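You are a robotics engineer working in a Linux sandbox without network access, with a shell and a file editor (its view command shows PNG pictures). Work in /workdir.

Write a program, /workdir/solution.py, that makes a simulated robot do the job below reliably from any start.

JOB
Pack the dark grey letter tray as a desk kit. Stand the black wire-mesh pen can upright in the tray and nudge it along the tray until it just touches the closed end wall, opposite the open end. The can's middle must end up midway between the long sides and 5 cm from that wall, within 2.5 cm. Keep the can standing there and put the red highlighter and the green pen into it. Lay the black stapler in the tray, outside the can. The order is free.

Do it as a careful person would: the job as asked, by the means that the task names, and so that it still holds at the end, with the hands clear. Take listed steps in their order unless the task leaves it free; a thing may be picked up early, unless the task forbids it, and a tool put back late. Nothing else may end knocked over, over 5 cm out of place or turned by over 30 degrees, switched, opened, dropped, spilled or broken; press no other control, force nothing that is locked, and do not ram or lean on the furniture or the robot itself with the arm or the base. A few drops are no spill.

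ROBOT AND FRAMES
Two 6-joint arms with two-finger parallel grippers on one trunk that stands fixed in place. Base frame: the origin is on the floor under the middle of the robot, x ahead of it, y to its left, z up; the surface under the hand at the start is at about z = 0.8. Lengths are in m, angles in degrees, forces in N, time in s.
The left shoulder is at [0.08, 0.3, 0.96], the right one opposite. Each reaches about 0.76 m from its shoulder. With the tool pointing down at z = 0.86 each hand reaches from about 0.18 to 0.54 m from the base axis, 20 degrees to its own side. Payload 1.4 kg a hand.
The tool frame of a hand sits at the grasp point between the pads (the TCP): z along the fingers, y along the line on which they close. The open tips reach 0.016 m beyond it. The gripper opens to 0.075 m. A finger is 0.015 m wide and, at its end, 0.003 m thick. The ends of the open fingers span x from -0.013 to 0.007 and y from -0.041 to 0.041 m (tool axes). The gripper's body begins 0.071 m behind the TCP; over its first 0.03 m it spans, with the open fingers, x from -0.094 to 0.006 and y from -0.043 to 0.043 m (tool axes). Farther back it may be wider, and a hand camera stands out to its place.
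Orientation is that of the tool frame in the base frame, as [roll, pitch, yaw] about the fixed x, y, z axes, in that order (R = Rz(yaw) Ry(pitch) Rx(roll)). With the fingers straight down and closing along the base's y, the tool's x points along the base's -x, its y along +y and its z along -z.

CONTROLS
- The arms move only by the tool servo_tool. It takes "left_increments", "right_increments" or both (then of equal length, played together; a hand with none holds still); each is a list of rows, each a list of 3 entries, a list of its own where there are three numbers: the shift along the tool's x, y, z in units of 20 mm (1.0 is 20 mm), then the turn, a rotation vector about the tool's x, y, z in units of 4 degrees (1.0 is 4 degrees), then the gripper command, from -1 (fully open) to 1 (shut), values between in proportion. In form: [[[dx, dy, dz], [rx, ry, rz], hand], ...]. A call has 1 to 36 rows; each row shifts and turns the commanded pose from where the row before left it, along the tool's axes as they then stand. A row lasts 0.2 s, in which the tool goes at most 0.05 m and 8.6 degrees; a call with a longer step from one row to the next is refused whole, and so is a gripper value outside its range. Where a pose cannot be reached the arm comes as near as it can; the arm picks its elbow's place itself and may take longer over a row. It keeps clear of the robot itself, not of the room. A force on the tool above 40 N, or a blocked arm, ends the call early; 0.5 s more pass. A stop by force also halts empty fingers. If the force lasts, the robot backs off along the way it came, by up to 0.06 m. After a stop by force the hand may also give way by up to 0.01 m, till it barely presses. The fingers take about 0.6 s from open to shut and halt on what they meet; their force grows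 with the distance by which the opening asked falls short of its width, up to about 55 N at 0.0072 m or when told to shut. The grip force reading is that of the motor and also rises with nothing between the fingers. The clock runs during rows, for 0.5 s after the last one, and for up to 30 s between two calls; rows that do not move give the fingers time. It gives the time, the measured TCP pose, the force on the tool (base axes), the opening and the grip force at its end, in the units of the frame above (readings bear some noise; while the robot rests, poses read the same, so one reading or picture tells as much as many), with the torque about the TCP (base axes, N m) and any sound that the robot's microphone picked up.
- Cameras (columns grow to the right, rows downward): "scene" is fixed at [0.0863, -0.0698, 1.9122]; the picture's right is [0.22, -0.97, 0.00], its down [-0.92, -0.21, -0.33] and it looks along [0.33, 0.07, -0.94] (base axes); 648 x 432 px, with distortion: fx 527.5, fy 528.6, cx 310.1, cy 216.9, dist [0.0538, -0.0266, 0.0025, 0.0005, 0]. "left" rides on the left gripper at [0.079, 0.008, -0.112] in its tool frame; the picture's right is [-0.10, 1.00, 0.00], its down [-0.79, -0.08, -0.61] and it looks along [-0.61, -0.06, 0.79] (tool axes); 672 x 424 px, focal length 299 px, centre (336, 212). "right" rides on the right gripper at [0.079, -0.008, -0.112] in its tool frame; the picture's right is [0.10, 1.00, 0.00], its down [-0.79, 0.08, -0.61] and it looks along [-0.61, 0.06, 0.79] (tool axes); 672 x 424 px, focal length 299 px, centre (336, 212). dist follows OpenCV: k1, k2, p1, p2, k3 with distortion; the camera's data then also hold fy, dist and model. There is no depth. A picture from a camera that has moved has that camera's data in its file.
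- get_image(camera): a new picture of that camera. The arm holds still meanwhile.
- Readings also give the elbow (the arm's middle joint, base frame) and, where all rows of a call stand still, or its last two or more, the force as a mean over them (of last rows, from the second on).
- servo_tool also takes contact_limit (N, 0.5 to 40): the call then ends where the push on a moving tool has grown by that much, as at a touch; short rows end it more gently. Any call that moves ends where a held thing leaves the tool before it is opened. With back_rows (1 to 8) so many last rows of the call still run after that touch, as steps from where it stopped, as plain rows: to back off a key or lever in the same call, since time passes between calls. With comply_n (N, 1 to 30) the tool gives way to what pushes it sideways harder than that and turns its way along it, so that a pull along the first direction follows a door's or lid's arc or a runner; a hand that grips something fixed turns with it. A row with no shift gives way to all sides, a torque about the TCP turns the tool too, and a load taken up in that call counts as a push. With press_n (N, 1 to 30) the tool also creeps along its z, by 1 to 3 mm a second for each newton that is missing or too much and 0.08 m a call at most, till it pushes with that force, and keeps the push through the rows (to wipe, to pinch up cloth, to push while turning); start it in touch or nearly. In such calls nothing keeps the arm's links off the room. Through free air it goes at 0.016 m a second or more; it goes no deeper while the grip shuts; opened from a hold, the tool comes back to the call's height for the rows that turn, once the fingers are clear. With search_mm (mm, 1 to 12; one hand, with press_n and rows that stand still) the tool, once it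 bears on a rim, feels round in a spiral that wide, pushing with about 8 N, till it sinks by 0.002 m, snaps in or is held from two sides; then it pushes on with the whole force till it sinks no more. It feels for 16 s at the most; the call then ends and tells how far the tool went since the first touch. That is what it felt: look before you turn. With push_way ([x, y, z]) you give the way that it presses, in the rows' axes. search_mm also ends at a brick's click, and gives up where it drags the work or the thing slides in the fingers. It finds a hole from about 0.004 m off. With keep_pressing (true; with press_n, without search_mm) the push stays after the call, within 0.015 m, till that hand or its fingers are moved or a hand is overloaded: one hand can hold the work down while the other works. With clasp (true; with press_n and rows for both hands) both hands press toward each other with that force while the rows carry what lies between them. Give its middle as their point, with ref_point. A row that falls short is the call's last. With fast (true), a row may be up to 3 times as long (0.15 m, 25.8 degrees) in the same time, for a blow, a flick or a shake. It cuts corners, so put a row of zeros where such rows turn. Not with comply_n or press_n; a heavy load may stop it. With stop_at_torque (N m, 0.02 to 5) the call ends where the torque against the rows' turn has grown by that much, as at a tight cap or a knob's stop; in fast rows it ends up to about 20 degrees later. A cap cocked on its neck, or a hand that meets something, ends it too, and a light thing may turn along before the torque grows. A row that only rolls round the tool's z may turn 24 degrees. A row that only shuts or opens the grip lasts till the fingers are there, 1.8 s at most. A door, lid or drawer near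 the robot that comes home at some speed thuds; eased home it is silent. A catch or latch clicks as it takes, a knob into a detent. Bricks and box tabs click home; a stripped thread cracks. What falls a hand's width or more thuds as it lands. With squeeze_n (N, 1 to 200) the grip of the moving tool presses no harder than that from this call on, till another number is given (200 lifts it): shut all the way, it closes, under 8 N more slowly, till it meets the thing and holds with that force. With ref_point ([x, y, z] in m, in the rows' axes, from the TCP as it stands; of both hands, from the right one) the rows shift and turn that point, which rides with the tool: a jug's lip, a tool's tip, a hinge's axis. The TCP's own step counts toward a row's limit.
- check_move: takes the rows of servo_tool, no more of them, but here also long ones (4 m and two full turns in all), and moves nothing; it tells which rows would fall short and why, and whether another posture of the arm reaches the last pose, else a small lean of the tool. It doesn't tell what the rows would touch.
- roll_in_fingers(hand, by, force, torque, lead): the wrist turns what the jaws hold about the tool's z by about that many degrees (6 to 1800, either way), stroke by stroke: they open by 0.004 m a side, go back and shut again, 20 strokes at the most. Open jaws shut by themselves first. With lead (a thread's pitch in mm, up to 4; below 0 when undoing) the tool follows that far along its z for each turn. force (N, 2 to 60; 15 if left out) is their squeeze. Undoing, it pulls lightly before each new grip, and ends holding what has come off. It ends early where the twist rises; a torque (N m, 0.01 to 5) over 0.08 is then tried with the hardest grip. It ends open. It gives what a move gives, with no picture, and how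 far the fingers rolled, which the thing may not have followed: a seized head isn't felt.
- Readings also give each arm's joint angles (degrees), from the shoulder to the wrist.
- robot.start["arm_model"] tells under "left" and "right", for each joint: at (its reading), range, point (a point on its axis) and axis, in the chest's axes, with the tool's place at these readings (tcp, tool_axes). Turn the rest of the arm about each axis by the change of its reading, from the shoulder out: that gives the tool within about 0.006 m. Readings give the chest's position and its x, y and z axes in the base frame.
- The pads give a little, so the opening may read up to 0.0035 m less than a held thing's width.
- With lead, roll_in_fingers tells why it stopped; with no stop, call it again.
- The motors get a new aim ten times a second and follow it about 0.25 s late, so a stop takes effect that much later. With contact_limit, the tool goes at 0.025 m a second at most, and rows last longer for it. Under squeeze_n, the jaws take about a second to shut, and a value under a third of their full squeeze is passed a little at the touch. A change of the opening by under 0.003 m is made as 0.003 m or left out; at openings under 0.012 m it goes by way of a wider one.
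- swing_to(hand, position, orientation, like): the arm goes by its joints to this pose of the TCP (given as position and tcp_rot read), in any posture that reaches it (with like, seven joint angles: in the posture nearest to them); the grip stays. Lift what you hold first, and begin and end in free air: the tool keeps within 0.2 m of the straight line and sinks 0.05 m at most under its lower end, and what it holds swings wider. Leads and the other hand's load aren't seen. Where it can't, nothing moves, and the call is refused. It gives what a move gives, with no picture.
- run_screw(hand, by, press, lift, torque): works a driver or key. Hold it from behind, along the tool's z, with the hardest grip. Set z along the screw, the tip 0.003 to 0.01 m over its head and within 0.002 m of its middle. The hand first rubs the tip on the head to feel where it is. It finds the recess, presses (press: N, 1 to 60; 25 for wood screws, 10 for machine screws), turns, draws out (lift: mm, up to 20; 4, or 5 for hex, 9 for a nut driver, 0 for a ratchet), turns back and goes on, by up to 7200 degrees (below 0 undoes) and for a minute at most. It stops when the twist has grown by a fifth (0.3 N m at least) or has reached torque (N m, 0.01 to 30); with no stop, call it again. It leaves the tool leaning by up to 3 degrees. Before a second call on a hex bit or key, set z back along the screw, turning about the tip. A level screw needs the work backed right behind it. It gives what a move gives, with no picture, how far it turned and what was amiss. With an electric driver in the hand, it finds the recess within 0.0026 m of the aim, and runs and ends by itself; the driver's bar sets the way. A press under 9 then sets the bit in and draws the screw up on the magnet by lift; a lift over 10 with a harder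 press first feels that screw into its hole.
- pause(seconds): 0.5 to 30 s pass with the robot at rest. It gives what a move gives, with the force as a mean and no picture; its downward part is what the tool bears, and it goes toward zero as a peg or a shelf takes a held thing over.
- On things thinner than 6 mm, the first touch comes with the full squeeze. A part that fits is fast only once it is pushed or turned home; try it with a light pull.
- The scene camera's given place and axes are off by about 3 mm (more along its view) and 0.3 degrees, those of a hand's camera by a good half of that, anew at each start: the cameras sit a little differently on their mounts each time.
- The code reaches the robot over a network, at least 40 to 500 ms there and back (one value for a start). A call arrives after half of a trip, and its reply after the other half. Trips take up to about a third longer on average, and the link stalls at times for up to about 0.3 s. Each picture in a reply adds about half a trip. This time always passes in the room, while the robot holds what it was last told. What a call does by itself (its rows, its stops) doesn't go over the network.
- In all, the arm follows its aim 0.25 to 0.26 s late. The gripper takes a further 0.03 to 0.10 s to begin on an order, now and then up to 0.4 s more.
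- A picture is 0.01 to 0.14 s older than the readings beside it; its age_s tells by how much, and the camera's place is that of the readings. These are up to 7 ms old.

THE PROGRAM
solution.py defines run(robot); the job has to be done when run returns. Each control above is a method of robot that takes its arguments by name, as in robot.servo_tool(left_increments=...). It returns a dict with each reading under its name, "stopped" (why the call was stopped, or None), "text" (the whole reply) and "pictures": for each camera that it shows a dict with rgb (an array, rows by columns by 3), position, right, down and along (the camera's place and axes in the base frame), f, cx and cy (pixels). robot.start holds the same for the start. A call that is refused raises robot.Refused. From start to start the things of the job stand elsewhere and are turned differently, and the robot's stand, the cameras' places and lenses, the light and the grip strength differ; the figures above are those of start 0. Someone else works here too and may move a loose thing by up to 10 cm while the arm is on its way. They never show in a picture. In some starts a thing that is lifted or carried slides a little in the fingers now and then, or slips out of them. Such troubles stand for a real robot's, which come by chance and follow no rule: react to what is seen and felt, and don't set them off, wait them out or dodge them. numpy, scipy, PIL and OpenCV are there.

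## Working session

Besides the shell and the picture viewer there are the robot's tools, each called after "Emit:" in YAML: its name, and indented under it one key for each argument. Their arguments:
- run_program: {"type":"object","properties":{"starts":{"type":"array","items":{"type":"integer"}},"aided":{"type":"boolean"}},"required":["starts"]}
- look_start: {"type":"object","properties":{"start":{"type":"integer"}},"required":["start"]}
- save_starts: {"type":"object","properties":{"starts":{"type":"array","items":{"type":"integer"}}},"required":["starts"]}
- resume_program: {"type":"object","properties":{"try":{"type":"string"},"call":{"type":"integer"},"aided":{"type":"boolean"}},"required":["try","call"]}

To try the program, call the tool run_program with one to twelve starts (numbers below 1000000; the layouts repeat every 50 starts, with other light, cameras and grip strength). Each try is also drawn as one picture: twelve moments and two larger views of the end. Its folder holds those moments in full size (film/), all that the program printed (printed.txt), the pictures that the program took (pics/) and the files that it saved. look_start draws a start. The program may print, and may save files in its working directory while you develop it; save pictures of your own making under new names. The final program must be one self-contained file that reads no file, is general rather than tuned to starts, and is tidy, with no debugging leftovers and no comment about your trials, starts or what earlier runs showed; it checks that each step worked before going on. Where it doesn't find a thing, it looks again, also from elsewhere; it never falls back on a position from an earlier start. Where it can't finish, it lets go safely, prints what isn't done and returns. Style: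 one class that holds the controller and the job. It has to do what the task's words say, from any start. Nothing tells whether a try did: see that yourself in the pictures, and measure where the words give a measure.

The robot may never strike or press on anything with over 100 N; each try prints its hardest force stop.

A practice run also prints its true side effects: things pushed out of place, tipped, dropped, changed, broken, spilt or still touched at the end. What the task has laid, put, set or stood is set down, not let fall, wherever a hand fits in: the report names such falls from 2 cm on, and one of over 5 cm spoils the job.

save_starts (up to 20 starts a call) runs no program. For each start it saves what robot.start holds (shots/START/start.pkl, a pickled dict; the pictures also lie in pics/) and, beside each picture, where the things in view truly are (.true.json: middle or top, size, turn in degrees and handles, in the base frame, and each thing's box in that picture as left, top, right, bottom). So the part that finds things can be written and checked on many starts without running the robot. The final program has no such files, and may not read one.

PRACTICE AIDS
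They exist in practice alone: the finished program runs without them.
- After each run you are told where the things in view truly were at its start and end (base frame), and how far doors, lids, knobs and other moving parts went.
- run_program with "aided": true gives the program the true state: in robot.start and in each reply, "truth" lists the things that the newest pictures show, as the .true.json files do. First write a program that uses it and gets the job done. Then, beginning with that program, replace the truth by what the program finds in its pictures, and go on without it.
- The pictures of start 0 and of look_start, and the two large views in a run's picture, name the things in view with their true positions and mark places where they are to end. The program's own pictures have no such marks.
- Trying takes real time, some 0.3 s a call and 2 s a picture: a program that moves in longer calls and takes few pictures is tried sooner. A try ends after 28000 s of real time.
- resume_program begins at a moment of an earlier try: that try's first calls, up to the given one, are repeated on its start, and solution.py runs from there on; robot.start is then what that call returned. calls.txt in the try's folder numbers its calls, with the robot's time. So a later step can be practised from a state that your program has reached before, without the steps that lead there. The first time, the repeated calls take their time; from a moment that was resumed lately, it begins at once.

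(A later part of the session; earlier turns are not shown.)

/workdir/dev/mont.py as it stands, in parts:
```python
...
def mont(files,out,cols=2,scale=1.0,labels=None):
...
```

```bash
cd /workdir && cat src/e_tail.py && ls runs | tail -15 && cat runs/033_start46/printed.txt
```

```text
    # ------------------------------------------------------------------ the job

    def in_tray(self, points):
        """Which points lie over the tray's floor."""
        if 'tray' not in self.things:
            return False
        return (np.abs(apply(inv(self.things['tray']), points)[..., :2]) < TRAY_INSIDE).all(-1)

    def check(self, name, place, reach, hands=2):
        """Looks for a thing around a place with the hand cameras, first in the views that this survey has taken."""
        if any(self.locate(view, name, place, reach) for view in self.close_ups):
            return True
        around = np.vstack([circle(0.09, 0, 12), circle(0.04, 0.03, 8), circle(0.05, 0.11, 6)])
        for arm in sorted(self.arms, key=lambda arm: norm(place - arm.root))[:hands]:
            self.travel(arm, self.viewpoint(arm, name, place + around))
            self.close_ups.append(self.sight(arm, 'tray', alone=True))
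            self.park(arm)
            if self.locate(self.close_ups[-1], name, place, reach):
                return True
        return False

    def find(self, scene, name):
        """Finds a thing anew. A hand has to see it where one missed it before or where the scene camera sees poorly."""
        def place():
            return ground(name, self.things[name])

        def dim():
            return name in ('can', 'stapler') and (self.in_tray(place()) or not upright(self.things[name]))

        before, wrong = dict(self.things), []
        if name in before and dim() and self.check(name, place(), 0.08):
            return
        while len(wrong) < 3 and self.locate(scene, name, wrong=wrong):
            if not (dim() or self.doubted(name)) or self.check(name, place(), 0.08):
                return
            wrong.append(place())
            self.things = dict(before)
        if name in before and self.check(name, place(), 0.15):
            return
        self.things.pop(name, None)
        self.done.discard(name)
        if self.tries['search', name] < 3:
            self.tries['search', name] += 1
            any(self.check(name, np.array([x, y, TABLE]), 0.18, 1) for x in (0.4, 0.62) for y in (0, 0.25, -0.25))

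    def calibrate(self):
        """Shows the tray to both hands, to learn where they truly are and which of its ends is closed."""
        views = [self.look()]
        for arm in self.arms:
            toward = bearing(spot(self.things['tray']) - arm.root)
            for side in (-1, 1):
                near = np.array([toward + 12 * side, 20 + 10 * side, 85, 40 - 15 * side, -15 * side, 25 * side])
                views.append(self.show(arm, 'tray', near))
            self.park(arm)
        frames = [fit.frame for view in views for fit in self.search(view, 'tray')[:2]]
        best = max(frames, key=lambda frame: sum(self.refine(view, 'tray', frame, 0.008, 2).whole for view in views))
        if norm(apply(best, [[0.1, 0, 0]]) - apply(self.things['tray'], [[0.1, 0, 0]])) > 0.02:
            self.things['tray'] = self.refine(views[0], 'tray', best, 0.008, 2).frame
            for arm in self.arms:
                arm.doubt = arm.doubt + np.diag(OFFSET_SPREAD ** 2) / 2

    def packed(self, name):
        """Whether a thing is in the tray as the job wants it: the can upright and the stapler with both its ends."""
        if name not in self.things:
            return False
        frame, end = self.things[name], 0.067 * (name == 'stapler')
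        return np.all(self.in_tray(apply(frame, [[-end, 0, 0], [end, 0, 0]]))) and (name in PENS or upright(frame))

    def check_nudge(self, given):
        """Strikes out the nudge unless the can is at the closed end. `given` is how far the tray has just moved along.

        A small gap may be an error of the view, the more likely after each push and most if the tray gave way to one.
        """
        if 'nudge' in self.done and 0.002 < given < 0.03:
            self.unseen_gap = 5 * TOUCH
        if 'can' not in self.done or not self.can_is_home():
            self.done.discard('nudge')
        elif 'nudge' in self.done:
            self.unseen_gap = max(self.unseen_gap, 3 * TOUCH)

    def survey(self):
        """Finds all things anew, with the arms out of the way, and strikes out the steps that no longer hold."""
        for arm in self.arms:
            self.park(arm)
        scene, self.close_ups = self.look(), []
        for name in LOOKS:
            self.find(scene, name)
            if not self.packed(name):
                self.done.discard(name)
        if 'tray' not in self.things:
            raise RuntimeError('the tray was not found')
        fits = {name: self.refine(scene, name, frame, 0.004, 2) for name, frame in self.resting().items()}
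        self.check_nudge(spot(inv(self.fits.get('tray', fits['tray']).frame) @ fits['tray'].frame)[0])
        self.fits = fits
        self.front = self.front or min(spot(frame)[0] for frame in self.things.values())
        self.first_places = {**self.things, **self.first_places}
        self.map_clutter(scene)

    def recover(self):
        """Takes up from where the arms stand, and frees the hands after a trouble."""
        for arm in self.arms:
            arm.angles, arm.lag = self.measure(arm), np.zeros(6)
        for arm in self.arms:
            if arm.load:
                self.set_aside(arm)
            elif arm.width == 0:
                self.jaws(arm, 0.045)

    def next_step(self):
        """The first step that is still open and can be tried, or None."""
        for step in self.steps:
            ready = (step in self.things or step == 'nudge') and (step in ('can', 'stapler') or 'can' in self.done)
            if ready and step not in self.done and self.tries[step] < 8:
                return step
        return None

    def work(self):
        """Looks at the table and does the first open step. Returns whether there was one."""
        self.recover()
        self.survey()
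        step = self.next_step() if self.tries['calibration'] else 'calibration'
        if step is None:
            return False
        self.tries[step] += 1
        if step == 'calibration':
            self.calibrate()
        elif step == 'nudge':
            self.nudge()
        else:
            self.move(step)
        return True

    def run(self):
        """Works till no step is left to try, clears the hands and tells what is not done."""
        troubles = (RuntimeError, ValueError, LookupError, self.robot.Refused)
        for _ in range(30):
            try:
                if not self.work():
                    break
            except troubles as trouble:
                print('Trouble:', trouble)
        try:
            self.recover()
            for arm in self.arms:
                self.park(arm)
        except troubles as trouble:
            print('Trouble:', trouble)
        left = [step for step in STEPS if step not in self.done]
        print('Not done: ' + ', '.join(left) if left else 'The desk kit is packed.')


def run(robot):
    DeskKit(robot).run()
032_start323
032_start327
032_start331
032_start335
032_start338
033_start40
033_start41
033_start42
033_start43
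033_start44
033_start45
033_start46
033_start47
033_start48
033_start49
Trouble: the pen is no longer where it was
Trouble: the pen is no longer where it was
Trouble: the pen is no longer where it was
Trouble: the pen is no longer where it was
Trouble: the pen is no longer where it was
Trouble: the left arm was stopped: stopped in row 6 (left hand): the held thing left the tool; the commanded pose is now the measured one
The desk kit is packed.
```

```bash
cd /workdir && sed -n 1,260p src/c_vision.py
```

```text
    # ------------------------------------------------------------------ pictures

    @staticmethod
    def tray_probes():
        length, width = TRAY_OUTSIDE - 0.001
        walls = [(x, side * width, -side, 0) for side in (-1, 1) for x in np.linspace(-0.15, 0.15, 12)]
        walls += [(length, y, 0, 1) for y in np.linspace(-0.105, 0.105, 10)]
        walls += [(-length, y, 0, -1) for y in (-0.108, 0.108)]
        sides = [([[x, y, TRAY_HEIGHT], point], [a, b, 0], 0.05, DARK) for x, y, a, b in walls
                 for point in ([x, y, TRAY_HEIGHT], [x - 0.006 * b, y + 0.006 * a, 0])]
        lip = [([[0.006 - length, y, 0], [0.005 - length, y, 0.02]], [0, -1, 0], 0.05, DARK)
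               for y in np.linspace(-0.075, 0.075, 18)]
        return sides + lip

    @staticmethod
    def can_probes():
        probes = []
        for x, y, _ in circle(1, 0, 24):
            rim = [[r * x, r * y, z] for r in (0.037, CAN_RADIUS) for z in (0.092, CAN_HEIGHT)]
            base = [[r * x, r * y, z] for r in (-CAN_RADIUS, CAN_RADIUS) for z in (0, 0.007)]
            probes += [(rim, [-y, x, 0], 0.002, BLACK), (rim, [y, -x, 0], 0.002, BLACK)]
            probes += [(base, [-y, x, 0], 0.02, BLACK)]
        return probes

    @staticmethod
    def stapler_probes():
        probes = []
        for x in np.linspace(-0.06, 0.06, 12):
            top, half = 0.0578 - 0.125 * x - 1.36 * x ** 2, 0.018 - 0.36 * x ** 2
            cut = ((0.0195, 0.002), (half, top - 0.011), (half - 0.0025, top - 0.007), (0.004, top))
            section = [[x, side * y, z] for side in (-1, 1) for y, z in cut]
            probes += [(section, [way, 0, 0], 0.019, BLACK) for way in (-1, 1)]
        for way, cut in ((-1, ((0.0755, 0.002), (0.07, 0.047), (0.0646, 0.055))),
                         (1, ((0.075, 0.002), (0.073, 0.032), (0.067, 0.042)))):
            probes += [(np.resize([[way * x, y, z] for x, z in cut], (8, 3)), [0, way, 0], 0.03, BLACK)
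                       for y in (-0.008, -0.003, 0.003, 0.008)]
        return probes

    def make_outlines(self):
        """Each thing's outline as probes: a cross-section, the edge's direction, the thickness behind it, a colour."""
        def section(x, radius, height):
            return circle(radius, x, 20)[:, [2, 0, 1]] + [0, 0, height]

        def rod(first, last, count, radius, colour):
            return [(section(x, radius, radius), [way, 0, 0], radius, colour)
                    for x in np.linspace(first, last, count) for way in (-1, 1)]

        def ends(first, last, radius, height, colour):
            return [(section(x, radius, height), [0, way, 0], 0.02, colour) for x, way in ((first, -1), (last, 1))] * 3

        probes = dict(tray=self.tray_probes(), can=self.can_probes(), stapler=self.stapler_probes())
        probes['highlighter'] = (rod(-0.046, 0.01, 9, 0.0078, RED) + rod(0.023, 0.054, 5, 0.0083, RED)
                                 + ends(-0.054, 0.06, 0.0056, 0.008, RED) + ends(0.018, 0.0145, 0, 0.015, RED))
        probes['pen'] = (rod(-0.052, -0.019, 6, 0.0045, GREEN) + rod(-0.006, 0.018, 5, 0.0048, GREEN)
                         + rod(0.029, 0.05, 4, 0.005, BLACK) + ends(-0.06, 0.022, 0.0035, 0.005, GREEN))
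        return {name: Record(**dict(zip(('points', 'along', 'depth', 'colour'), map(np.array, zip(*rows)))))
                for name, rows in probes.items()}

    def white(self, camera):
        """The colour that the pale table top has in a camera."""
        rgb = self.robot.start['pictures'][camera]['rgb'].reshape(-1, 3).astype(np.float32)
        pale = rgb[np.ptp(rgb, axis=1) <= 0.2 * rgb.mean(1)]
        return np.median(pale[pale.mean(1) >= np.percentile(pale.mean(1), 60)], 0)

    @staticmethod
    def undistort(picture):
        """The picture as an ideal camera with square pixels would take it."""
        rgb = picture['rgb'].astype(np.float32)
        if 'dist' not in picture:
            return rgb
        lens, ideal = [np.array([[picture['f'], 0, picture['cx']], [0, fy, picture['cy']], [0, 0, 1]])
                       for fy in (picture.get('fy', picture['f']), picture['f'])]
        maps = cv2.initUndistortRectifyMap(lens, np.array(picture['dist'], float), None, ideal, rgb.shape[1::-1],
                                           cv2.CV_32FC1)
        return cv2.remap(rgb, *maps, cv2.INTER_CUBIC, borderMode=cv2.BORDER_REPLICATE).clip(0, 255)

    def look(self, arm=None):
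        """A view from the scene camera or from a hand: its true pose, a map per colour and what the robot hides."""
        camera = arm.name if arm else 'scene'
        picture = self.robot.get_image(camera=camera)['pictures'][camera]
        rgb = cv2.GaussianBlur(self.undistort(picture), (0, 0), 0.6) / self.white(camera)
        red, green, blue = np.moveaxis(rgb + 0.03, 2, 0)
        given = shift(picture['position'] + (arm.bias if arm else np.zeros(3)))
        given[:3, :3] = np.transpose([picture['right'], picture['down'], picture['along']])
        light = np.minimum(rgb.mean(2), 0.8) + 0.03
        bluish = np.clip((cv2.GaussianBlur(2 * blue / (red + green), (0, 0), 0.8) - 1.025) / 0.07, 0, 1)
        maps = [light, light + (0.83 - light) * bluish, np.minimum(np.maximum(green, blue) / red, 0.95),
                np.minimum(np.maximum(red, blue) / green, 0.97) ** 2]
        view = Record(close=bool(arm), focal=picture['f'], centre=np.array([picture['cx'], picture['cy']]), pose=given,
                      maps=np.array(maps, np.float32), blurred={})
        if arm:
            view.angles, view.mount = self.measure(arm) - arm.offset, inv(self.read_tool(arm)) @ given
            view.pose = self.camera_pose(arm, view, np.zeros(8))
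        view.hidden = self.robot_mask(view)
        return view

    def camera_pose(self, arm, view, changes):
        """Where the hand camera stood for a view, with changes to the arm's offset and bias."""
        tool = self.forward(arm, view.angles + arm.offset + changes[..., :6])
        return pose(changes[..., 6], changes[..., 7]) @ tool @ view.mount

    @staticmethod
    def project(view, points, camera=None):
        """Pixels of points; those behind the camera land far outside the picture."""
        points = np.asarray(points, float)
        local = apply(inv(view.pose if camera is None else camera), points.reshape(-1, 3)).reshape(points.shape)
        return local[..., :2] / np.maximum(local[..., 2:], 1e-3) * view.focal + view.centre

    def paint(self, view, mask, centres, radius):
        """Marks the hull of some balls in a mask."""
        around = circle(radius, 0, 8) @ view.pose[:3, :3].T
        centres = centres[apply(inv(view.pose), centres)[:, 2] > 0.02]
        if len(centres):
            pixels = self.project(view, centres[:, None] + around).reshape(-1, 2)
            cv2.fillConvexPoly(mask, cv2.convexHull(pixels.clip(-9000, 9000).astype(np.int32)), 1)

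    def robot_mask(self, view):
        mask = np.zeros(view.maps.shape[1:], np.uint8)
        for arm in self.arms:
            angles = self.measure(arm)
            tool = self.forward(arm, angles)
            own = norm(spot(view.pose) - spot(tool)) < 0.16
            parts = self.arm_parts(arm, angles)[:1 if own else None]
            fingers = apply(tool, self.finger_points(self.reading[arm.name + '_opening'], 8))
            for centres, radius in parts + [(finger, 0) for finger in np.split(fingers, 2)]:
                self.paint(view, mask, centres, radius + (0.004 if own else 0.012))
            if arm.load:
                centres, radius = self.balls(arm.load.name)
                self.paint(view, mask, apply(tool @ inv(arm.load.grasp), centres), radius + 0.006)
        return mask

    # ------------------------------------------------------------------ finding things

    @staticmethod
    def trace(view, outline, frames, cameras=None):
        """For things at the frames: each probe's pixel, its outward normal, its depth and its outermost point."""
        local = (inv(view.pose if cameras is None else cameras) @ frames).astype(np.float32)
        points = apply(local, outline.points.reshape(-1, 3).astype(np.float32)).reshape((-1,) + outline.points.shape)
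        depth = np.maximum(points[..., 2], 0.01)
        x, y = points[..., 0] / depth, points[..., 1] / depth
        along = outline.along.astype(np.float32) @ np.swapaxes(local[:, :3, :3], 1, 2)
        normal = np.stack([y[..., 0] * along[..., 2] - along[..., 1], along[..., 0] - x[..., 0] * along[..., 2]], -1)
        normal /= norm(normal, axis=-1, keepdims=True) + 1e-6
        outermost = (x * normal[..., :1] + y * normal[..., 1:]).argmax(-1)[..., None]
        pixels = np.concatenate([np.take_along_axis(axis, outermost, -1) for axis in (x, y)], -1)
        chosen = outline.points[np.arange(x.shape[1]), outermost[..., 0]]
        return pixels * view.focal + view.centre, normal, depth[..., 0], chosen

    @staticmethod
    def sample(view, pixels, colour, blur=0):
        """Map values at pixels; not a number where the robot hides them or the picture ends."""
        if blur not in view.blurred:
            maps = np.array([cv2.GaussianBlur(layer, (0, 0), blur) if blur else layer for layer in view.maps])
            maps[:, view.hidden > 0] = maps[:, 0] = maps[:, -1] = np.nan
            view.blurred[blur] = maps.reshape(-1, maps.shape[2])
        rows = view.maps.shape[1]
        x, y = pixels[..., 0].clip(-9, 9000), pixels[..., 1].clip(0, rows - 1) + colour * rows
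        return cv2.remap(view.blurred[blur], np.float32(x), np.float32(y), cv2.INTER_LINEAR, borderValue=np.nan)

    def screened(self, eye, name, points):
        """Which points of a thing the tray's walls or the can hide from a camera at `eye`."""
        line = eye - points
        hidden = np.zeros(line.shape[:-1], bool)
        resting = self.resting()

        def up_to(height):
            return line * np.clip((TABLE + height - points[..., 2:]) / np.maximum(line[..., 2:], 1e-3), 0, 1)

        if name != 'tray' and 'tray' in resting:
            start, end = [apply(inv(resting['tray']), points + way)[..., :2] for way in (0, up_to(TRAY_HEIGHT))]
            inside = (np.abs(start) < TRAY_OUTSIDE).all(-1)
            hidden = (inside != (np.abs(end) < TRAY_OUTSIDE).all(-1)) & ~(inside & (end[..., 0] < -TRAY_OUTSIDE[0]))
        if name != 'can' and 'can' in resting and upright(resting['can']):
            middle, way = (spot(resting['can']) - points)[..., :2], up_to(CAN_HEIGHT)[..., :2]
            share = np.clip((middle * way).sum(-1) / ((way * way).sum(-1) + 1e-9), 0, 1)
            crossing = norm(middle - share[..., None] * way, axis=-1) < CAN_RADIUS
            hidden |= crossing & (points[..., 2] < TABLE + CAN_HEIGHT)
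        return hidden

    def match(self, view, name, frames, gap, cameras=None):
        """How well an outline fits at each frame (0 to 1), looking `gap` pixels to both sides, and the share seen."""
        outline = self.outlines[name]
        pixels, normal, depth, points = self.trace(view, outline, frames, cameras)
        blur = round(gap / 3, 1) if gap > 2 else 0
        inward = np.minimum(gap, outline.depth * view.focal / depth)[..., None]
        outer = self.sample(view, pixels + gap * normal, outline.colour, blur)
        inner = self.sample(view, pixels - inward * normal, outline.colour, blur)
        contrast = np.clip(1.5 * (outer - inner) / np.maximum(outer, inner), -0.3, 1)
        seen = np.isfinite(contrast) & ~self.screened(spot(view.pose), name, apply(frames, points))
        return np.where(seen, contrast, 0.2).mean(1), seen.mean(1)

    def judge(self, view, name, frame, gap):
        """A fit: its frame, how well all of the outline and the part in view fit, and whether that will do."""
        (whole,), (seen,) = self.match(view, name, frame[None], gap)
        score = (whole - 0.2 * (1 - seen)) / max(seen, 0.01)
        return Record(frame=frame, whole=whole, score=score, seen=seen, sure=score > LOOKS[name].sure and seen > 0.12)

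    def climb(self, score, spread, gaps, count=120, rounds=5):
        """Maximises score(changes, gap) over changes of about `spread`, from coarse gaps to fine ones."""
        best, scatter = np.zeros(len(spread)), np.diag(np.square(spread))
        for gap in np.repeat(gaps, rounds):
            tries = self.random.multivariate_normal(best, scatter, count, method='eigh')
            tries[0] = best
            elite = tries[np.argsort(-score(tries, gap))[:count // 6]]
            scatter = 0.3 * scatter + 0.7 * (elite - best).T @ (elite - best) / len(elite)
            best = np.average(elite, 0, np.arange(len(elite), 0, -1))
        return best

    def refine(self, view, name, frame, reach, turn, pull=0.002):
        """The best fit within about `reach` and `turn` of a frame."""
        scale = view.focal / norm(spot(frame) - spot(view.pose))
        fine = max(1.5, 0.0015 * scale)
        spread = np.array([reach, reach, 1e-6, 1e-6 if name == 'can' and upright(frame) else turn])

        def score(changes, gap):
            return self.match(view, name, displaced(frame, changes), gap)[0] - pull * ((changes / spread) ** 2).sum(1)

        best = self.climb(score, spread, np.geomspace(max(fine, 0.9 * reach * scale), fine, 3))
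        return self.judge(view, name, displaced(frame, best), fine)

    def search(self, view, name, middle=WORKPLACE, reach=0.5, fallen=False):
        """The best few fits of a thing around a place. A wide search skips the places that lack its colour."""
        look = FALLEN_CAN if fallen else LOOKS[name]
        steps = np.arange(-reach, reach, look.step)
        cells = lattice(middle[0] + steps, middle[1] + steps, TABLE)
        cells[..., 2] += TRAY_FLOOR * (name != 'tray') * self.in_tray(cells)
        value = self.sample(view, self.project(view, cells + [0, 0, look.height]), look.colour)
        kernel = cv2.getStructuringElement(cv2.MORPH_ELLIPSE, (2 * int(look.core / look.step) + 1,) * 2)
        likely = cv2.filter2D((value < look.level).astype(np.float32), -1, kernel / kernel.sum()) > look.fill
        cells = cells[(likely | (reach <= NEAR)) & (cells[..., 0] > 0.18)]
        if not len(cells):
            return []
        index, yaw = grid(np.arange(len(cells)), np.arange(0., 360, look.turn))
        frames = pose(*cells[index].T, yaw) @ (LYING if fallen else np.eye(4))
        gap = max(2, 0.9 * look.step * view.focal / norm(spot(frames).mean(0) - spot(view.pose)))
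        parts = np.array_split(frames, len(frames) // 2000 + 1)
        score = np.concatenate([self.match(view, name, part, gap)[0] for part in parts])
        fits = []
        while len(fits) < 5 and score.max() > -1:
            best = frames[score.argmax()]
            fits.append(self.refine(view, name, best, look.step, look.turn / 2, 0))
            for seen in (best, fits[-1].frame):
                alike = (frames[:, :3, :3] * seen[:3, :3]).sum((1, 2)) > 2.6
                score[alike & (norm(spot(frames) - spot(seen), axis=1) < 0.03)] = -1
        return sorted(fits, key=lambda fit: -fit.whole)

    def find_in_can(self, view, name):
        """The fit of a pen that stands in the can, scored by the share of its coloured part that shows, or None."""
        length, width, _ = SIZES[name]
        radius = (CAN_BORE - width / 2) * self.random.uniform(0, 1, (2, 4000)) ** 0.3
        turn = self.random.uniform(0, 2 * np.pi, (2, 4000))
        foot, rim = np.stack([radius * np.cos(turn), radius * np.sin(turn), 0 * turn + [[CAN_FLOOR], [CAN_HEIGHT]]], -1)
        axis = (rim - foot) / norm(rim - foot, axis=1, keepdims=True)
        along = axis * self.random.choice([-1, 1], (4000, 1))
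        frames = (self.things['can'] @ shift(foot + length / 2 * axis)
                  @ pose(yaw=bearing(along), pitch=-np.degrees(np.arcsin(along[:, 2]))) @ pose(z=-width / 2))
        points = np.linspace([-0.055, 0, width / 2], [0.055 if name == 'highlighter' else 0.02, 0, width / 2], 20)
        value = self.sample(view, self.project(view, apply(frames, points)), LOOKS[name].colour)
        score = np.clip(np.nan_to_num(LOOKS[name].level + 0.15 - value) / 0.25, 0, 1).mean(1)
        return Record(frame=frames[score.argmax()], score=score.max()) if score.max() > 0.3 else None
```

```bash
cd /workdir && sed -n 260,492p src/c_vision.py
```

```text
        return Record(frame=frames[score.argmax()], score=score.max()) if score.max() > 0.3 else None

    def face_mouth(self, view, fit):
        """The fit of a fallen can, turned end for end if a close view shows the solid bottom at the other end."""
        turned = self.refine(view, 'can', fit.frame @ inv(LYING) @ pose(yaw=180) @ LYING, 0.003, 2)
        disc = np.vstack([circle(radius, 0, 12) for radius in (0.012, 0.02, 0.028)])
        bottom, mouth = self.sample(view, self.project(view, apply(np.array([fit.frame, turned.frame]), disc)), BLACK)
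        darker = np.nan_to_num(mouth - bottom).mean()
        return fit if fit.score + darker > turned.score else turned

    def find_resting(self, view, name, middle, reach, wrong):
        """The best fit of a thing on the table or in the tray, the more like its last pose the better, or None."""
        known = self.things.get(name)
        origin, leash = (WORKPLACE, LOOKS[name].leash) if known is None else (ground(name, known), 0.12)

        def away(fit, place):
            return norm((ground(name, fit.frame) - place)[:2])

        def bonus(fit):
            alike = 1 if known is None else fit.frame[:3, 0] @ known[:3, 0]
            hidden = fit.seen < (0.3 if upright(fit.frame) else 0.6)
            if hidden or name == 'tray' and alike < 0.5 or any(away(fit, place) < 0.02 for place in wrong):
                return -1
            stayed = (away(fit, origin) < 0.01) * (0.04 + 0.06 * (alike > 0.98))
            return stayed - 1.5 * max(away(fit, origin) - leash, 0) - 0.08 * (not upright(fit.frame))

        def worth(fit):
            shaded = name in PENS and self.in_tray(spot(fit.frame))
            return min(fit.score + 0.08 * shaded, fit.whole + 0.15) + bonus(fit)

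        fits = self.search(view, name, middle, reach)
        if known is not None:
            fits += self.search(view, name, origin, NEAR) + [self.refine(view, name, known, 0.005, 3)]
        settled = [worth(fit) for fit in fits if known is None or away(fit, origin) < 0.01]
        may_have_fallen = name == 'can' and (self.tries['can'] or self.tries['search', 'can'] > 1)
        if may_have_fallen and max(settled, default=0) < LOOKS[name].found + 0.1 * (known is not None):
            fits += self.search(view, name, middle, min(reach, 0.35), fallen=True)
        fits = [fit for fit in fits if worth(fit) > LOOKS[name].found]
        best = max(fits, key=(lambda fit: fit.whole + bonus(fit)) if name in PENS else worth, default=None)
        if best and view.close and name == 'can' and not upright(best.frame):
            return self.face_mouth(view, best)
        return best

    def locate(self, view, name, middle=WORKPLACE, reach=0.5, wrong=()):
        """Looks for a thing in a view, except at the `wrong` places, and notes where it is. Returns its success."""
        inside = None
        if name in SIZES and 'can' in self.done:
            inside = self.find_in_can(view, name) if view.close and name in PENS else None
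            view = Record(**{**vars(view), 'blurred': {}, 'hidden': view.hidden.copy()})
            top = circle(0.06, 0.135, 12) if name in PENS else circle(CAN_RADIUS, CAN_HEIGHT, 12)
            self.paint(view, view.hidden, apply(self.things['can'], np.vstack([circle(CAN_RADIUS, 0, 12), top])), 0.004)
        fit = self.find_resting(view, name, middle, reach, wrong) or inside
        if not fit:
            return False
        if name == 'tray':
            for other, frame in self.things.items():
                if other != name and self.in_tray(spot(frame)):
                    self.things[other] = fit.frame @ inv(self.things[name]) @ frame
        self.things[name] = fit.frame
        if fit is inside:
            self.done.add(name)
        elif name in PENS:
            self.done.discard(name)
        return True

    def map_clutter(self, view):
        """Notes how far each table cell is from anything dark or coloured that is not one of the job's things."""
        ours = np.zeros_like(view.hidden)
        for name, frame in self.things.items():
            centres, radius = (TRAY_CORNERS, 0) if name == 'tray' else self.balls(name)
            self.paint(view, ours, apply(frame, centres), radius + 0.012)
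        cells = lattice(np.arange(120) / 100, np.arange(-70, 70) / 100, TABLE + 0.01)
        pixels = self.project(view, cells)
        dark, red, green = [self.sample(view, pixels, colour) for colour in (DARK, RED, GREEN)]
        other = ~((dark > 0.5) & (red > 0.8) & (green > 0.75)) & (cells[..., 0] > self.front - 0.03)
        other &= cv2.remap(ours, *np.moveaxis(pixels, -1, 0).astype(np.float32), cv2.INTER_NEAREST) == 0
        other = cv2.morphologyEx(other.astype(np.uint8), cv2.MORPH_OPEN, np.ones((2, 2), np.uint8))
        self.clutter = cv2.distanceTransform(1 - other, cv2.DIST_L2, 5) / 100

    def from_clutter(self, points):
        """The level distance of points from the clutter."""
        cell = np.clip(np.round(points[..., :2] * 100).astype(int) + [0, 70], 0, np.subtract(self.clutter.shape, 1))
        return self.clutter[cell[..., 0], cell[..., 1]] - 0.005

    # ------------------------------------------------------------------ hand cameras

    def landmarks(self, name):
        """Some points on a thing's outline."""
        return apply(self.things[name], self.outlines[name].points[::4, 1])

    def viewpoint(self, arm, name, points, near=None):
        """A free posture, close to `near`, with a good view of a thing's points and of some of the tray."""
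        view, middle = self.look(arm), np.mean(points, 0)
        leash = 40
        if near is None:
            near, leash = np.array([bearing(middle - arm.root), 25, 70, 45, 0, 0]), 150
        spread = np.outer(self.random.choice([0.25, 0.5, 1, 2], 8000), [8, 14, 18, 22, 14, 20])
        angles = np.vstack([near, self.random.normal(near, spread)]).clip(LOWEST, HIGHEST)
        tools = self.forward(arm, angles)
        cameras = tools @ view.mount
        view.hidden = cv2.dilate(np.pad(view.hidden[1:-1, 1:-1], 1, constant_values=1), np.ones((31, 31)))

        def share(name, points):
            local = apply(inv(cameras), points)
            pixels = local[..., :2] / np.maximum(local[..., 2:], 1e-3) * view.focal + view.centre
            seen = np.isfinite(self.sample(view, pixels, DARK))
            return (seen & ~self.screened(spot(cameras)[:, None], name, points)).mean(1)

        shown, line = share(name, points), spot(cameras) - middle
        distance = norm(line, axis=1)
        steepness = line[:, 2] / distance
        cost = norm((angles - near) * POSTURE_WEIGHTS, axis=1) / leash + distance / 0.3
        cost += 4 * np.maximum(0.55 - steepness, 0) - steepness - 4 * shown
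        if 'tray' in self.things:
            cost -= 2.5 * np.minimum(share('tray', self.landmarks('tray')), 0.4)
            if name == 'can' and name in self.done:
                cost -= 1.2 * share('tray', apply(self.things['tray'], CLOSED_END))
        if name == 'can' and name in self.things and not upright(self.things[name]):
            cost -= 3 * np.minimum(np.abs(line @ self.things[name][:3, 2]) / distance, 0.6)
        if arm.load and arm.load.name not in PENS:
            cost += 3 * norm(tools[:, 2, :3] - tools[0, 2, :3], axis=1)
        high = spot(tools)[:, 2] > min(spot(tools[0])[2] - 0.001, TABLE + 0.14)
        good = np.flatnonzero(high & (self.leeway(arm, tools) > 2) & (shown > 0.1))
        good = good[np.argsort(cost[good])[:1000]]
        gap = self.clearance(arm, angles[good])
        if not np.any(gap > 0.02):
            raise RuntimeError('the %s hand has no place to look from' % arm.name)
        return angles[good[np.argmin(cost[good] + 40 * np.maximum(0.04 - gap, 0) + 100 * (gap <= 0.02))]]

    def show(self, arm, name, near=None):
        """Shows a thing to the hand camera and sights it. Returns the view."""
        self.travel(arm, self.viewpoint(arm, name, self.landmarks(name), near))
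        return self.sight(arm, name)

    def find_edges(self, view, name, frame):
        """The outline's points that lie near a clear edge, their normals and where along these the edge is."""
        outline = self.outlines[name]
        pixels, normal, _, points = [part[0] for part in self.trace(view, outline, frame[None])]
        steps = np.arange(-5, 5.1, 0.5)
        profile = self.sample(view, pixels[:, None] + steps[:, None] * normal[:, None], outline.colour[:, None])
        rise = profile[:, 4:] - profile[:, :-4]
        good = np.isfinite(rise).all(1) & (np.nan_to_num(rise).max(1) > 0.1)
        good &= ~self.screened(spot(view.pose), name, apply(frame, points))
        weight = np.maximum(rise[good] - 0.6 * rise[good].max(1, keepdims=True), 0)
        return points[good], normal[good], (pixels * normal).sum(1)[good] + weight @ steps[2:-2] / weight.sum(1)

    def misses(self, view, edges, frame, camera=None):
        """How far a thing at a frame misses the edges found, with far misses counting less."""
        points, normal, found = edges
        miss = (self.project(view, apply(frame, points), camera) * normal).sum(1) - found
        return miss / (1 + (miss / 2) ** 2) ** 0.35 / 2.5

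    def sight(self, arm, target, alone=False):
        """Corrects the arm's offsets and the things' places by a hand's view. Returns the view with each thing's fit.

        The offsets drift with the posture, so the doubt about them grows on the way from one sighting to the next.
        """
        view = self.look(arm)
        away = 0 if arm.sighted is None else norm((view.angles - arm.sighted) * POSTURE_WEIGHTS)
        root = np.linalg.cholesky(arm.doubt + np.diag(OFFSET_DRIFT ** 2) * min(0.1 + away / 50, 2))
        frames = {name: frame for name, frame in self.resting().items()
                  if (name == target or not alone) and self.match(view, name, frame[None], 2)[1] > 0.1}

        def camera(scaled):
            return self.camera_pose(arm, view, scaled @ root.T)

        def score(scaled, gap):
            cameras = camera(scaled)
            return sum(self.match(view, name, frame[None], gap, cameras)[0] * (1 if name in (target, 'tray') else 0.4)
                       for name, frame in frames.items()) - 0.004 * (scaled ** 2).sum(1)

        tries = np.array([self.climb(score, np.full(8, size), gaps, 200, 5)
                          for size, gaps in ((1.5, (24, 12, 6, 3)), (1, (16, 8, 4, 2.5)), (0.7, (8, 5, 3, 2.5)))])
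        scaled = tries[score(tries, 3).argmax()]
        view.pose = camera(scaled)
        view.fits = {name: self.refine(view, name, frame, 0.002, 1, 0.01) for name, frame in frames.items()}
        edges = {name: self.find_edges(view, name, fit.frame) for name, fit in view.fits.items() if fit.sure}
        if sum(len(points) for points, _, _ in edges.values()) < 12:
            view.pose = camera(np.zeros(8))
            return view

        def places(values):
            return {name: displaced(frames[name], change * [0.002, 0.002, 0.0007, 0.3 if name == 'tray' else 1.5])
                    for name, change in zip(edges, values[8:].reshape(-1, 4))}

        def errors(values):
            eye = camera(values[:8])
            return np.concatenate([values] + [self.misses(view, edges[name], frame, eye)
                                              for name, frame in places(values).items()])

        best = least_squares(errors, np.r_[scaled, np.zeros(4 * len(edges))], max_nfev=20)
        for name, frame in places(best.x).items():
            self.things[name] = pose(z=frames[name][2, 3] - frame[2, 3]) @ frame
        view.pose = camera(best.x[:8])
        turns, step = np.split(np.r_[root @ best.x[:8], 0], [6])
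        arm.offset, arm.angles = arm.offset + turns, arm.angles + turns
        arm.bias, arm.root, arm.aim = arm.bias + step, arm.root + step, shift(step) @ arm.aim
        arm.doubt, arm.sighted = root @ inv(best.jac.T @ best.jac)[:8, :8] @ root.T, view.angles
        return view

    def sight_load(self, arm):
        """Raises if the load is gone. Returns how far it has moved in the fingers, which only a can shows clearly."""
        load = arm.load
        if self.reading[arm.name + '_opening'] < load.hold.span[0]:
            raise RuntimeError('the %s is not in the fingers' % load.name)
        if load.hold is not HOLDS['can']:
            return 0
        arm.load = None
        view = self.look(arm)
        arm.load = load
        tool = self.forward(arm, self.measure(arm))

        def frames(scaled):
            return tool @ pose(*(scaled * [0.004, 0.001, 0.003, 2, 7, 4]).T) @ inv(load.planned)

        def score(scaled, gap):
            return self.match(view, 'can', frames(scaled), gap)[0] - 0.004 * (scaled ** 2).sum(1)

        tries = np.array([self.climb(score, np.ones(6), gaps, 200) for gaps in ((30, 14, 7, 4), (14, 8, 5, 4))])
        scaled = tries[score(tries, 4).argmax()]
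        fit, believed = self.judge(view, 'can', frames(scaled), 4), tool @ inv(load.grasp)
        if not fit.sure or fit.score < self.judge(view, 'can', believed, 4).score + 0.06:
            return 0
        edges = self.find_edges(view, 'can', fit.frame)
        best = least_squares(lambda values: np.r_[values, 5 * self.misses(view, edges, frames(values))], scaled)
        load.grasp = inv(frames(best.x)) @ tool
        return norm(np.subtract(*apply(np.array([frames(best.x), believed]), self.balls('can')[0])), axis=1).max()

    def resting(self):
        """The things that rest on the table or on the tray's floor."""
        away = [arm.load.name for arm in self.arms if arm.load] + [name for name in PENS if name in self.done]
        return {name: frame for name, frame in self.things.items() if name not in away}
```

```bash
cd /workdir && ls runs/033_start46 && ls runs/033_start46/pics | grep -v json | head -200 | tr '\n' ' ' && grep -n "get_image" runs/033_start46/calls.txt | awk '{print $1,$2,$3,$4,$5,$6,$7}' | sed -n 1,140p
```

```text
calls.txt
film
film.png
pics
printed.txt
solution.py
000_left.png 000_right.png 000_scene.png 007_scene.png 008_scene.png 009_left.png 012_left.png 013_left.png 015_left.png 018_right.png 021_right.png 022_right.png 024_right.png 028_scene.png 031_right.png 034_right.png 036_scene.png 038_right.png 040_right.png 047_right.png 048_right.png 050_right.png 053_scene.png 054_right.png 056_right.png 058_right.png 067_scene.png 068_right.png 071_right.png 075_left.png 079_left.png 081_scene.png 083_left.png 085_left.png 096_scene.png 097_right.png 099_right.png 103_left.png 105_left.png 108_scene.png 110_left.png 112_left.png 118_left.png 120_left.png 122_scene.png 124_left.png 126_left.png 133_scene.png 134_right.png 136_right.png 140_right.png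 142_right.png 145_scene.png 147_right.png 149_right.png 154_right.png 157_right.png 159_scene.png 161_right.png 163_right.png 172_scene.png 173_right.png 175_right.png 179_right.png 182_right.png 184_scene.png 188_scene.png 189_right.png 191_right.png 195_right.png 197_right.png 199_scene.png 203_scene.png 204_right.png 206_right.png 209_right.png 212_right.png 214_scene.png 218_scene.png 219_right.png 222_right.png 225_right.png 228_right.png 230_scene.png 234_scene.png 235_right.png 237_right.png 240_right.png 243_right.png 245_scene.png 249_scene.png 250_right.png 252_right.png 255_right.png 259_right.png 261_scene.png 263_right.png 265_right.png 270_right.png 272_right.png 274_scene.png 276_right.png 278_right.png 284_scene.png 285_right.png 287_right.png 289_left.png 291_left.png 294_left.png 297_left.png 299_scene.png 301_left.png 303_left.png 311_scene.png 312_right.png 314_right.png 317_left.png 319_left.png 323_left.png 325_left.png 327_scene.png 329_left.png 331_left.png 336_left.png 338_left.png 340_scene.png 342_left.png 344_left.png 350_scene.png 351_right.png 353_right.png 5:5 13.0 s get_image   
6:6 17.3 s get_image   
7:7 17.6 s get_image   
9:9 24.2 s get_image   
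10:10 25.2 s get_image   
12:12 27.7 s get_image   
14:14 35.0 s get_image   
16:16 41.7 s get_image   
17:17 43.3 s get_image   
19:19 46.6 s get_image   
21:21 66.1 s get_image   
23:23 76.9 s get_image   
25:25 83.3 s get_image   
27:27 85.7 s get_image   
29:29 87.8 s get_image   
31:31 90.5 s get_image   
36:36 99.2 s get_image   
37:37 99.7 s get_image   
39:39 103.2 s get_image   
41:41 105.3 s get_image   
42:42 105.7 s get_image   
44:44 107.9 s get_image   
46:46 110.2 s get_image   
53:53 130.2 s get_image   
54:54 132.3 s get_image   
56:56 139.8 s get_image   
59:59 154.9 s get_image   
62:62 166.4 s get_image   
64:64 171.5 s get_image   
66:66 173.5 s get_image   
68:68 176.5 s get_image   
77:77 200.3 s get_image   
78:78 202.4 s get_image   
80:80 209.6 s get_image   
83:83 222.8 s get_image   
85:85 228.0 s get_image   
87:87 231.9 s get_image   
89:89 234.1 s get_image   
91:91 237.3 s get_image   
96:96 246.7 s get_image   
98:98 252.3 s get_image   
100:100 255.7 s get_image   
102:102 257.8 s get_image   
104:104 260.6 s get_image   
110:110 276.3 s get_image   
111:111 278.5 s get_image   
113:113 285.7 s get_image   
116:116 299.6 s get_image   
118:118 305.6 s get_image   
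120:120 308.9 s get_image   
122:122 310.8 s get_image   
124:124 313.7 s get_image   
129:129 322.1 s get_image   
131:131 329.0 s get_image   
133:133 333.6 s get_image   
135:135 335.5 s get_image   
137:137 338.0 s get_image   
145:145 357.8 s get_image   
146:146 360.0 s get_image   
148:148 367.4 s get_image   
151:151 380.3 s get_image   
154:154 391.2 s get_image   
156:156 393.9 s get_image   
160:160 406.6 s get_image   
161:161 408.8 s get_image   
163:163 417.1 s get_image   
166:166 429.6 s get_image   
168:168 438.8 s get_image   
170:170 442.8 s get_image   
174:174 455.2 s get_image   
175:175 457.4 s get_image   
177:177 464.0 s get_image   
180:180 475.6 s get_image   
182:182 484.8 s get_image   
184:184 488.5 s get_image   
188:188 500.9 s get_image   
189:189 503.1 s get_image   
192:192 513.2 s get_image   
195:195 526.8 s get_image   
197:197 535.8 s get_image   
199:199 539.3 s get_image   
203:203 551.8 s get_image   
204:204 554.0 s get_image   
206:206 560.8 s get_image   
209:209 572.7 s get_image   
211:211 581.9 s get_image   
213:213 585.1 s get_image   
217:217 597.6 s get_image   
218:218 599.7 s get_image   
220:220 606.2 s get_image   
223:223 620.3 s get_image   
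226:226 631.8 s get_image   
228:228 635.1 s get_image   
230:230 637.1 s get_image   
232:232 640.0 s get_image   
237:237 648.1 s get_image   
239:239 656.5 s get_image   
241:241 661.6 s get_image   
243:243 664.2 s get_image   
245:245 666.8 s get_image   
251:251 682.9 s get_image   
252:252 685.4 s get_image   
254:254 692.1 s get_image   
256:256 699.8 s get_image   
258:258 706.6 s get_image   
261:261 718.6 s get_image   
263:263 724.8 s get_image   
265:265 727.2 s get_image   
267:267 729.1 s get_image   
269:269 731.6 s get_image   
277:277 750.1 s get_image   
278:278 752.2 s get_image   
280:280 759.1 s get_image   
283:283 770.5 s get_image   
285:285 779.2 s get_image   
288:288 792.7 s get_image   
290:290 799.9 s get_image   
292:292 802.3 s get_image   
294:294 804.2 s get_image   
296:296 807.0 s get_image   
301:301 815.0 s get_image   
303:303 820.7 s get_image   
305:305 827.1 s get_image   
307:307 829.6 s get_image   
309:309 831.6 s get_image   
315:315 848.4 s get_image   
316:316 850.7 s get_image   
318:318 857.9 s get_image   
```

```bash
cd /workdir && cat src/a_head.py && ls dev && cat dev/build.sh dev/mont.py
```

```text
"""Packs a letter tray as a desk kit: pen can against the closed end, two pens in the can, stapler beside it.

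The job runs as a loop: look at the table, do the first step that is still open, look again.
Poses are 4 x 4 matrices in the base frame, lengths are in m and angles in degrees. A thing's frame
lies under its middle, with x along it (for the tray: toward the closed end). An arm's angles are
azimuth, shoulder, elbow, wrist pitch, wrist swing and roll.
"""
import re
from collections import Counter
from types import SimpleNamespace as Record

import cv2
import numpy as np
from numpy.linalg import inv, norm
from scipy.optimize import least_squares
from scipy.spatial.transform import Rotation

TABLE = 0.8
TRAY_FLOOR, TRAY_HEIGHT = 0.004, 0.072
TRAY_OUTSIDE, TRAY_INSIDE = np.array([0.17, 0.125]), np.array([0.164, 0.1175])
TRAY_CORNERS = [[x, y, z] for x in (-0.17, 0.17) for y in (-0.125, 0.125) for z in (0, TRAY_HEIGHT)]
CLOSED_END = [[0.17, y, 0] for y in (-0.07, 0, 0.07)]
CAN_RADIUS, CAN_BORE, CAN_HEIGHT, CAN_FLOOR = 0.04, 0.036, 0.098, 0.003
CAN_AT_WALL = TRAY_INSIDE[0] - CAN_RADIUS
SIZES = {'highlighter': (0.122, 0.017, 0.017), 'pen': (0.142, 0.01, 0.01), 'stapler': (0.15, 0.038, 0.058)}
PENS = ('highlighter', 'pen')
STEPS = ('can', 'nudge', 'stapler', 'highlighter', 'pen')

FULL_OPENING, FINGERTIP = 0.075, 0.016
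SHOULDER_AHEAD, ELBOW_STRAIGHT, WRIST_LENGTH, WRIST_TO_TCP = 0.02, 13.8, 0.0741, (0.0445, 0, 0.166)
LEAST_BEND, SURE_REACH = 7, 0.71
HAND_CAMERA = np.array([0.079, 0, -0.112])
LOWEST = np.array([-100, -80, ELBOW_STRAIGHT, -86, -86, -116])
HIGHEST = np.array([100, 110, 165, 86, 86, 116])
OFFSET_SPREAD = np.array([1.2, 1.0, 1.4, 2.4, 2.2, 3.2, 0.004, 0.004])
OFFSET_DRIFT = np.array([0.5, 0.5, 0.6, 0.8, 0.8, 1.0, 0.0005, 0.0005])
SAG = np.array([1.4, 2.5, 9])
WEIGHTS = {'can': 0.55, 'stapler': 1, 'highlighter': 0.1, 'pen': 0.05}
POSTURE_WEIGHTS = np.array([1, 1, 1, 0.6, 0.6, 0.4])
UNFIT = 11
WORKPLACE, NEAR = np.array([0.48, 0, TABLE]), 0.025
RUN_UP, OVERSHOOT, TOUCH = 0.016, 0.005, 0.003
DOWN = np.diag([-1., 1, -1, 1])
LYING = np.array([[0, 0, 1, -CAN_HEIGHT / 2], [0, 1, 0, 0], [-1, 0, 0, CAN_RADIUS], [0, 0, 0, 1]])
DARK, BLACK, RED, GREEN = range(4)

# Per hold: the thing, how it rests and may be spun about its z, the openings to come down and to let go with, the
# range of the opening around it, the squeeze (N) and the lift. The can is wider than the fingers open, so it is
# taken by its rim or, when it has fallen over or stands too far off for that, by its nearest flank. A pen in a
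# tight spot is taken with less opening.
HOLDS = {key: Record(thing=thing, rest=rest, spins=spins, opening=opening, release=release, span=span,
                     squeeze=squeeze, lift=lift, flank=opening == FULL_OPENING)
         for key, thing, rest, spins, opening, release, span, squeeze, lift in (
             ('can', 'can', np.eye(4), range(0, 360, 12), 0.052, 0.036, (0.001, 0.02), 35, 0.09),
             ('far can', 'can', np.eye(4), range(0, 360, 12), FULL_OPENING, FULL_OPENING, (0.07, 0.08), 30, 0.06),
             ('fallen can', 'can', LYING, range(-32, 33, 8), FULL_OPENING, FULL_OPENING, (0.07, 0.08), 30, 0.06),
             ('stapler', 'stapler', np.eye(4), [0], 0.07, 0.058, (0.029, 0.045), 45, 0.09),
             ('highlighter', 'highlighter', np.eye(4), [0], 0.042, 0.036, (0.009, 0.024), 25, 0.07),
             ('tight highlighter', 'highlighter', np.eye(4), [0], 0.031, 0.036, (0.009, 0.024), 25, 0.09),
             ('pen', 'pen', np.eye(4), [0], 0.036, 0.03, (0.003, 0.017), 25, 0.07),
             ('tight pen', 'pen', np.eye(4), [0], 0.024, 0.03, (0.003, 0.017), 25, 0.09))}

# Per thing: the colour map, its level and the height at which a core of some radius is filled with that level, the
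# steps of a search in place and turn, the scores from which a fit counts where it was expected and elsewhere, and
# the distance from the middle of the workplace beyond which a first fit has to be better than that.
LOOKS = {name: Record(colour=colour, level=level, height=height, core=core, fill=fill, step=step, turn=turn,
                      sure=sure, found=found, leash=leash)
         for name, colour, level, height, core, fill, step, turn, sure, found, leash in (
             ('tray', DARK, 0.55, 0.03, 0.11, 0.3, 0.014, 6, 0.3, 0.35, 0.35),
             ('can', BLACK, 0.6, 0.004, 0.016, 0.9, 0.004, 360, 0.22, 0.3, 0.44),
             ('stapler', BLACK, 0.6, 0.03, 0.008, 0.9, 0.007, 8, 0.26, 0.5, 0.35),
             ('highlighter', RED, 0.65, 0.008, 0, 0.9, 0.004, 8, 0.35, 0.45, 0.4),
             ('pen', GREEN, 0.7, 0.005, 0, 0.9, 0.004, 6, 0.3, 0.45, 0.4))}
FALLEN_CAN = Record(colour=BLACK, level=0.6, height=CAN_RADIUS, core=0.035, fill=0.25, step=0.006, turn=9)


def pose(x=0., y=0., z=0., yaw=0., pitch=0., roll=0.):
    """Poses with R = Rz(yaw) Ry(pitch) Rx(roll); the arguments broadcast."""
    x, y, z, *angles = np.broadcast_arrays(x, y, z, yaw, pitch, roll)
    (ca, cb, cc), (sa, sb, sc) = np.cos(np.radians(angles)), np.sin(np.radians(angles))
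    zero = np.zeros(x.shape)
    return np.stack([ca * cb, ca * sb * sc - sa * cc, ca * sb * cc + sa * sc, x,
                     sa * cb, sa * sb * sc + ca * cc, sa * sb * cc - ca * sc, y,
                     -sb, cb * sc, cb * cc, z, zero, zero, zero, zero + 1], -1).reshape(x.shape + (4, 4))


def apply(poses, points):
    """Points (M x 3) carried by each of the poses."""
    return np.asarray(points) @ np.swapaxes(poses[..., :3, :3], -1, -2) + poses[..., None, :3, 3]


def spot(poses):
    """The position part of poses."""
    return poses[..., :3, 3]


def shift(vectors):
    """Poses that only translate."""
    return pose(*np.moveaxis(np.asarray(vectors, float), -1, 0))


def displaced(frame, changes):
    """A frame shifted by x, y and z and turned about the vertical, for each row of changes."""
    return shift(spot(frame) + changes[..., :3]) @ pose(yaw=changes[..., 3]) @ shift(-spot(frame)) @ frame


def upright(frames):
    return frames[..., 2, 2] > 0.8


def ground(name, frame):
    """The point under a thing's middle, also for a can that has fallen over."""
    return spot(frame @ inv(LYING) if name == 'can' and not upright(frame) else frame)


def bearing(vectors):
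    """The direction of vectors about the vertical."""
    return np.degrees(np.arctan2(vectors[..., 1], vectors[..., 0]))


def grid(*axes):
    """All combinations of the given values, as one flat array per axis."""
    return [axis.ravel() for axis in np.meshgrid(*axes, indexing='ij')]


def lattice(xs, ys, height):
    """Points on a level grid, as an array of rows and columns."""
    return np.stack(np.broadcast_arrays(xs[:, None], ys, height), -1)


def circle(radius, height, count):
    """Points on a level circle."""
    angle = np.arange(count) * 2 * np.pi / count
    return np.c_[radius * np.cos(angle), radius * np.sin(angle), np.full(count, height)]


class DeskKit:
    """The controller of both arms and the job that they do."""

    def __init__(self, robot):
        self.robot = robot
        self.reading = robot.start
        self.random = np.random.default_rng(0)
        self.outlines = self.make_outlines()
        self.things = {}
        self.fits = {}
        self.doubts = []
        self.close_ups = []
        self.steps = list(STEPS)
        self.done = set()
        self.tries = Counter()
        self.front = None
        self.first_places = {}
        self.clutter = np.ones((120, 140))
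        self.can_stands = None
        self.unseen_gap = 0
        self.arms = [self.make_arm('left', 1), self.make_arm('right', -1)]

a.txt
b.txt
base.py
build.sh
c1.py
chk.py
cl.py
d1.py
d2.py
debug.py
e1.py
e2.py
e3.py
ed.py
ev.sh
f1.py
f2.py
f3.py
f4.py
f4a.txt
f4b.txt
f5.py
first.py
first2.py
g1.py
geo.py
h1.py
h2.py
h3.py
h4.py
lg.sh
load.py
m2.py
m3.py
m4.py
mk.py
mk_a.txt
mk_b.txt
mock.py
mont.py
n1.py
o.png
o1.py
p1.py
p10.py
p11.py
p12.py
p13.py
p14.py
p15.py
p16.py
p17.py
p18.py
p19.py
p2.py
p3.py
p4.py
p5.py
p6.py
p7.py
p8.py
p9.py
preset.sh
q1.py
q2.py
q3.py
q4.py
q5.py
q6.py
q7.py
r1.py
r2.py
replay.py
rpe.py
s1.py
s10.py
s11.py
s12.py
s13.py
s2.py
s3.py
s4.py
s5.py
s6.py
s7.py
s8.py
s9.py
sl.py
statea.pkl
stateb.pkl
t.py
t1.py
t10.py
t11.py
t12.py
t13.py
t19.py
t2.py
t3.py
t4.py
t5.py
t56.py
t6.py
t7.py
t8.py
t9.py
tab.py
tm.py
v106.py
vis0.py
z1.py
z2.py
z3.py
z4.py
#!/bin/sh
cd /workdir; cat src/a_head.py src/b_motion.py src/c_vision.py src/d_job.py src/e_tail.py > solution.py
[ "$1" = debug ] && cat dev/debug.py >> solution.py
python3 -c "import ast;ast.parse(open('solution.py').read())"; wc -l solution.py
import sys,cv2,numpy as np
def mont(files,out,cols=2,scale=1.0,labels=None):
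    ims=[]
    for i,f in enumerate(files):
        im=cv2.imread(f) if isinstance(f,str) else f
        im=cv2.resize(im,None,fx=scale,fy=scale,interpolation=cv2.INTER_AREA if scale<1 else cv2.INTER_CUBIC)
        l=labels[i] if labels else (f[-34:] if isinstance(f,str) else str(i))
        cv2.putText(im,l,(4,14),0,0.45,(0,255,255),1)
        ims.append(im)
    h=max(i.shape[0] for i in ims);w=max(i.shape[1] for i in ims)
    rows=(len(ims)+cols-1)//cols
    M=np.zeros((rows*h,cols*w,3),np.uint8)
    for k,i in enumerate(ims):
        M[k//cols*h:k//cols*h+i.shape[0],k%cols*w:k%cols*w+i.shape[1]]=i
    cv2.imwrite(out,M)
if __name__=='__main__':
    mont(sys.argv[4:],sys.argv[1],int(sys.argv[2]),float(sys.argv[3]))
```

```bash
cd /workdir && P=runs/033_start46/pics && python3 - <<'E'
import cv2,sys
sys.path.insert(0,'dev')
from mont import mont
P='runs/033_start46/pics/'
n=['172','184','199','214','230','245','249','261']
ims=[cv2.imread(P+k+'_scene.png')[100:400,130:530] for k in n]
mont(ims,'v/fa.png',4,1.2,n)
E
```

```text
(no output)
```

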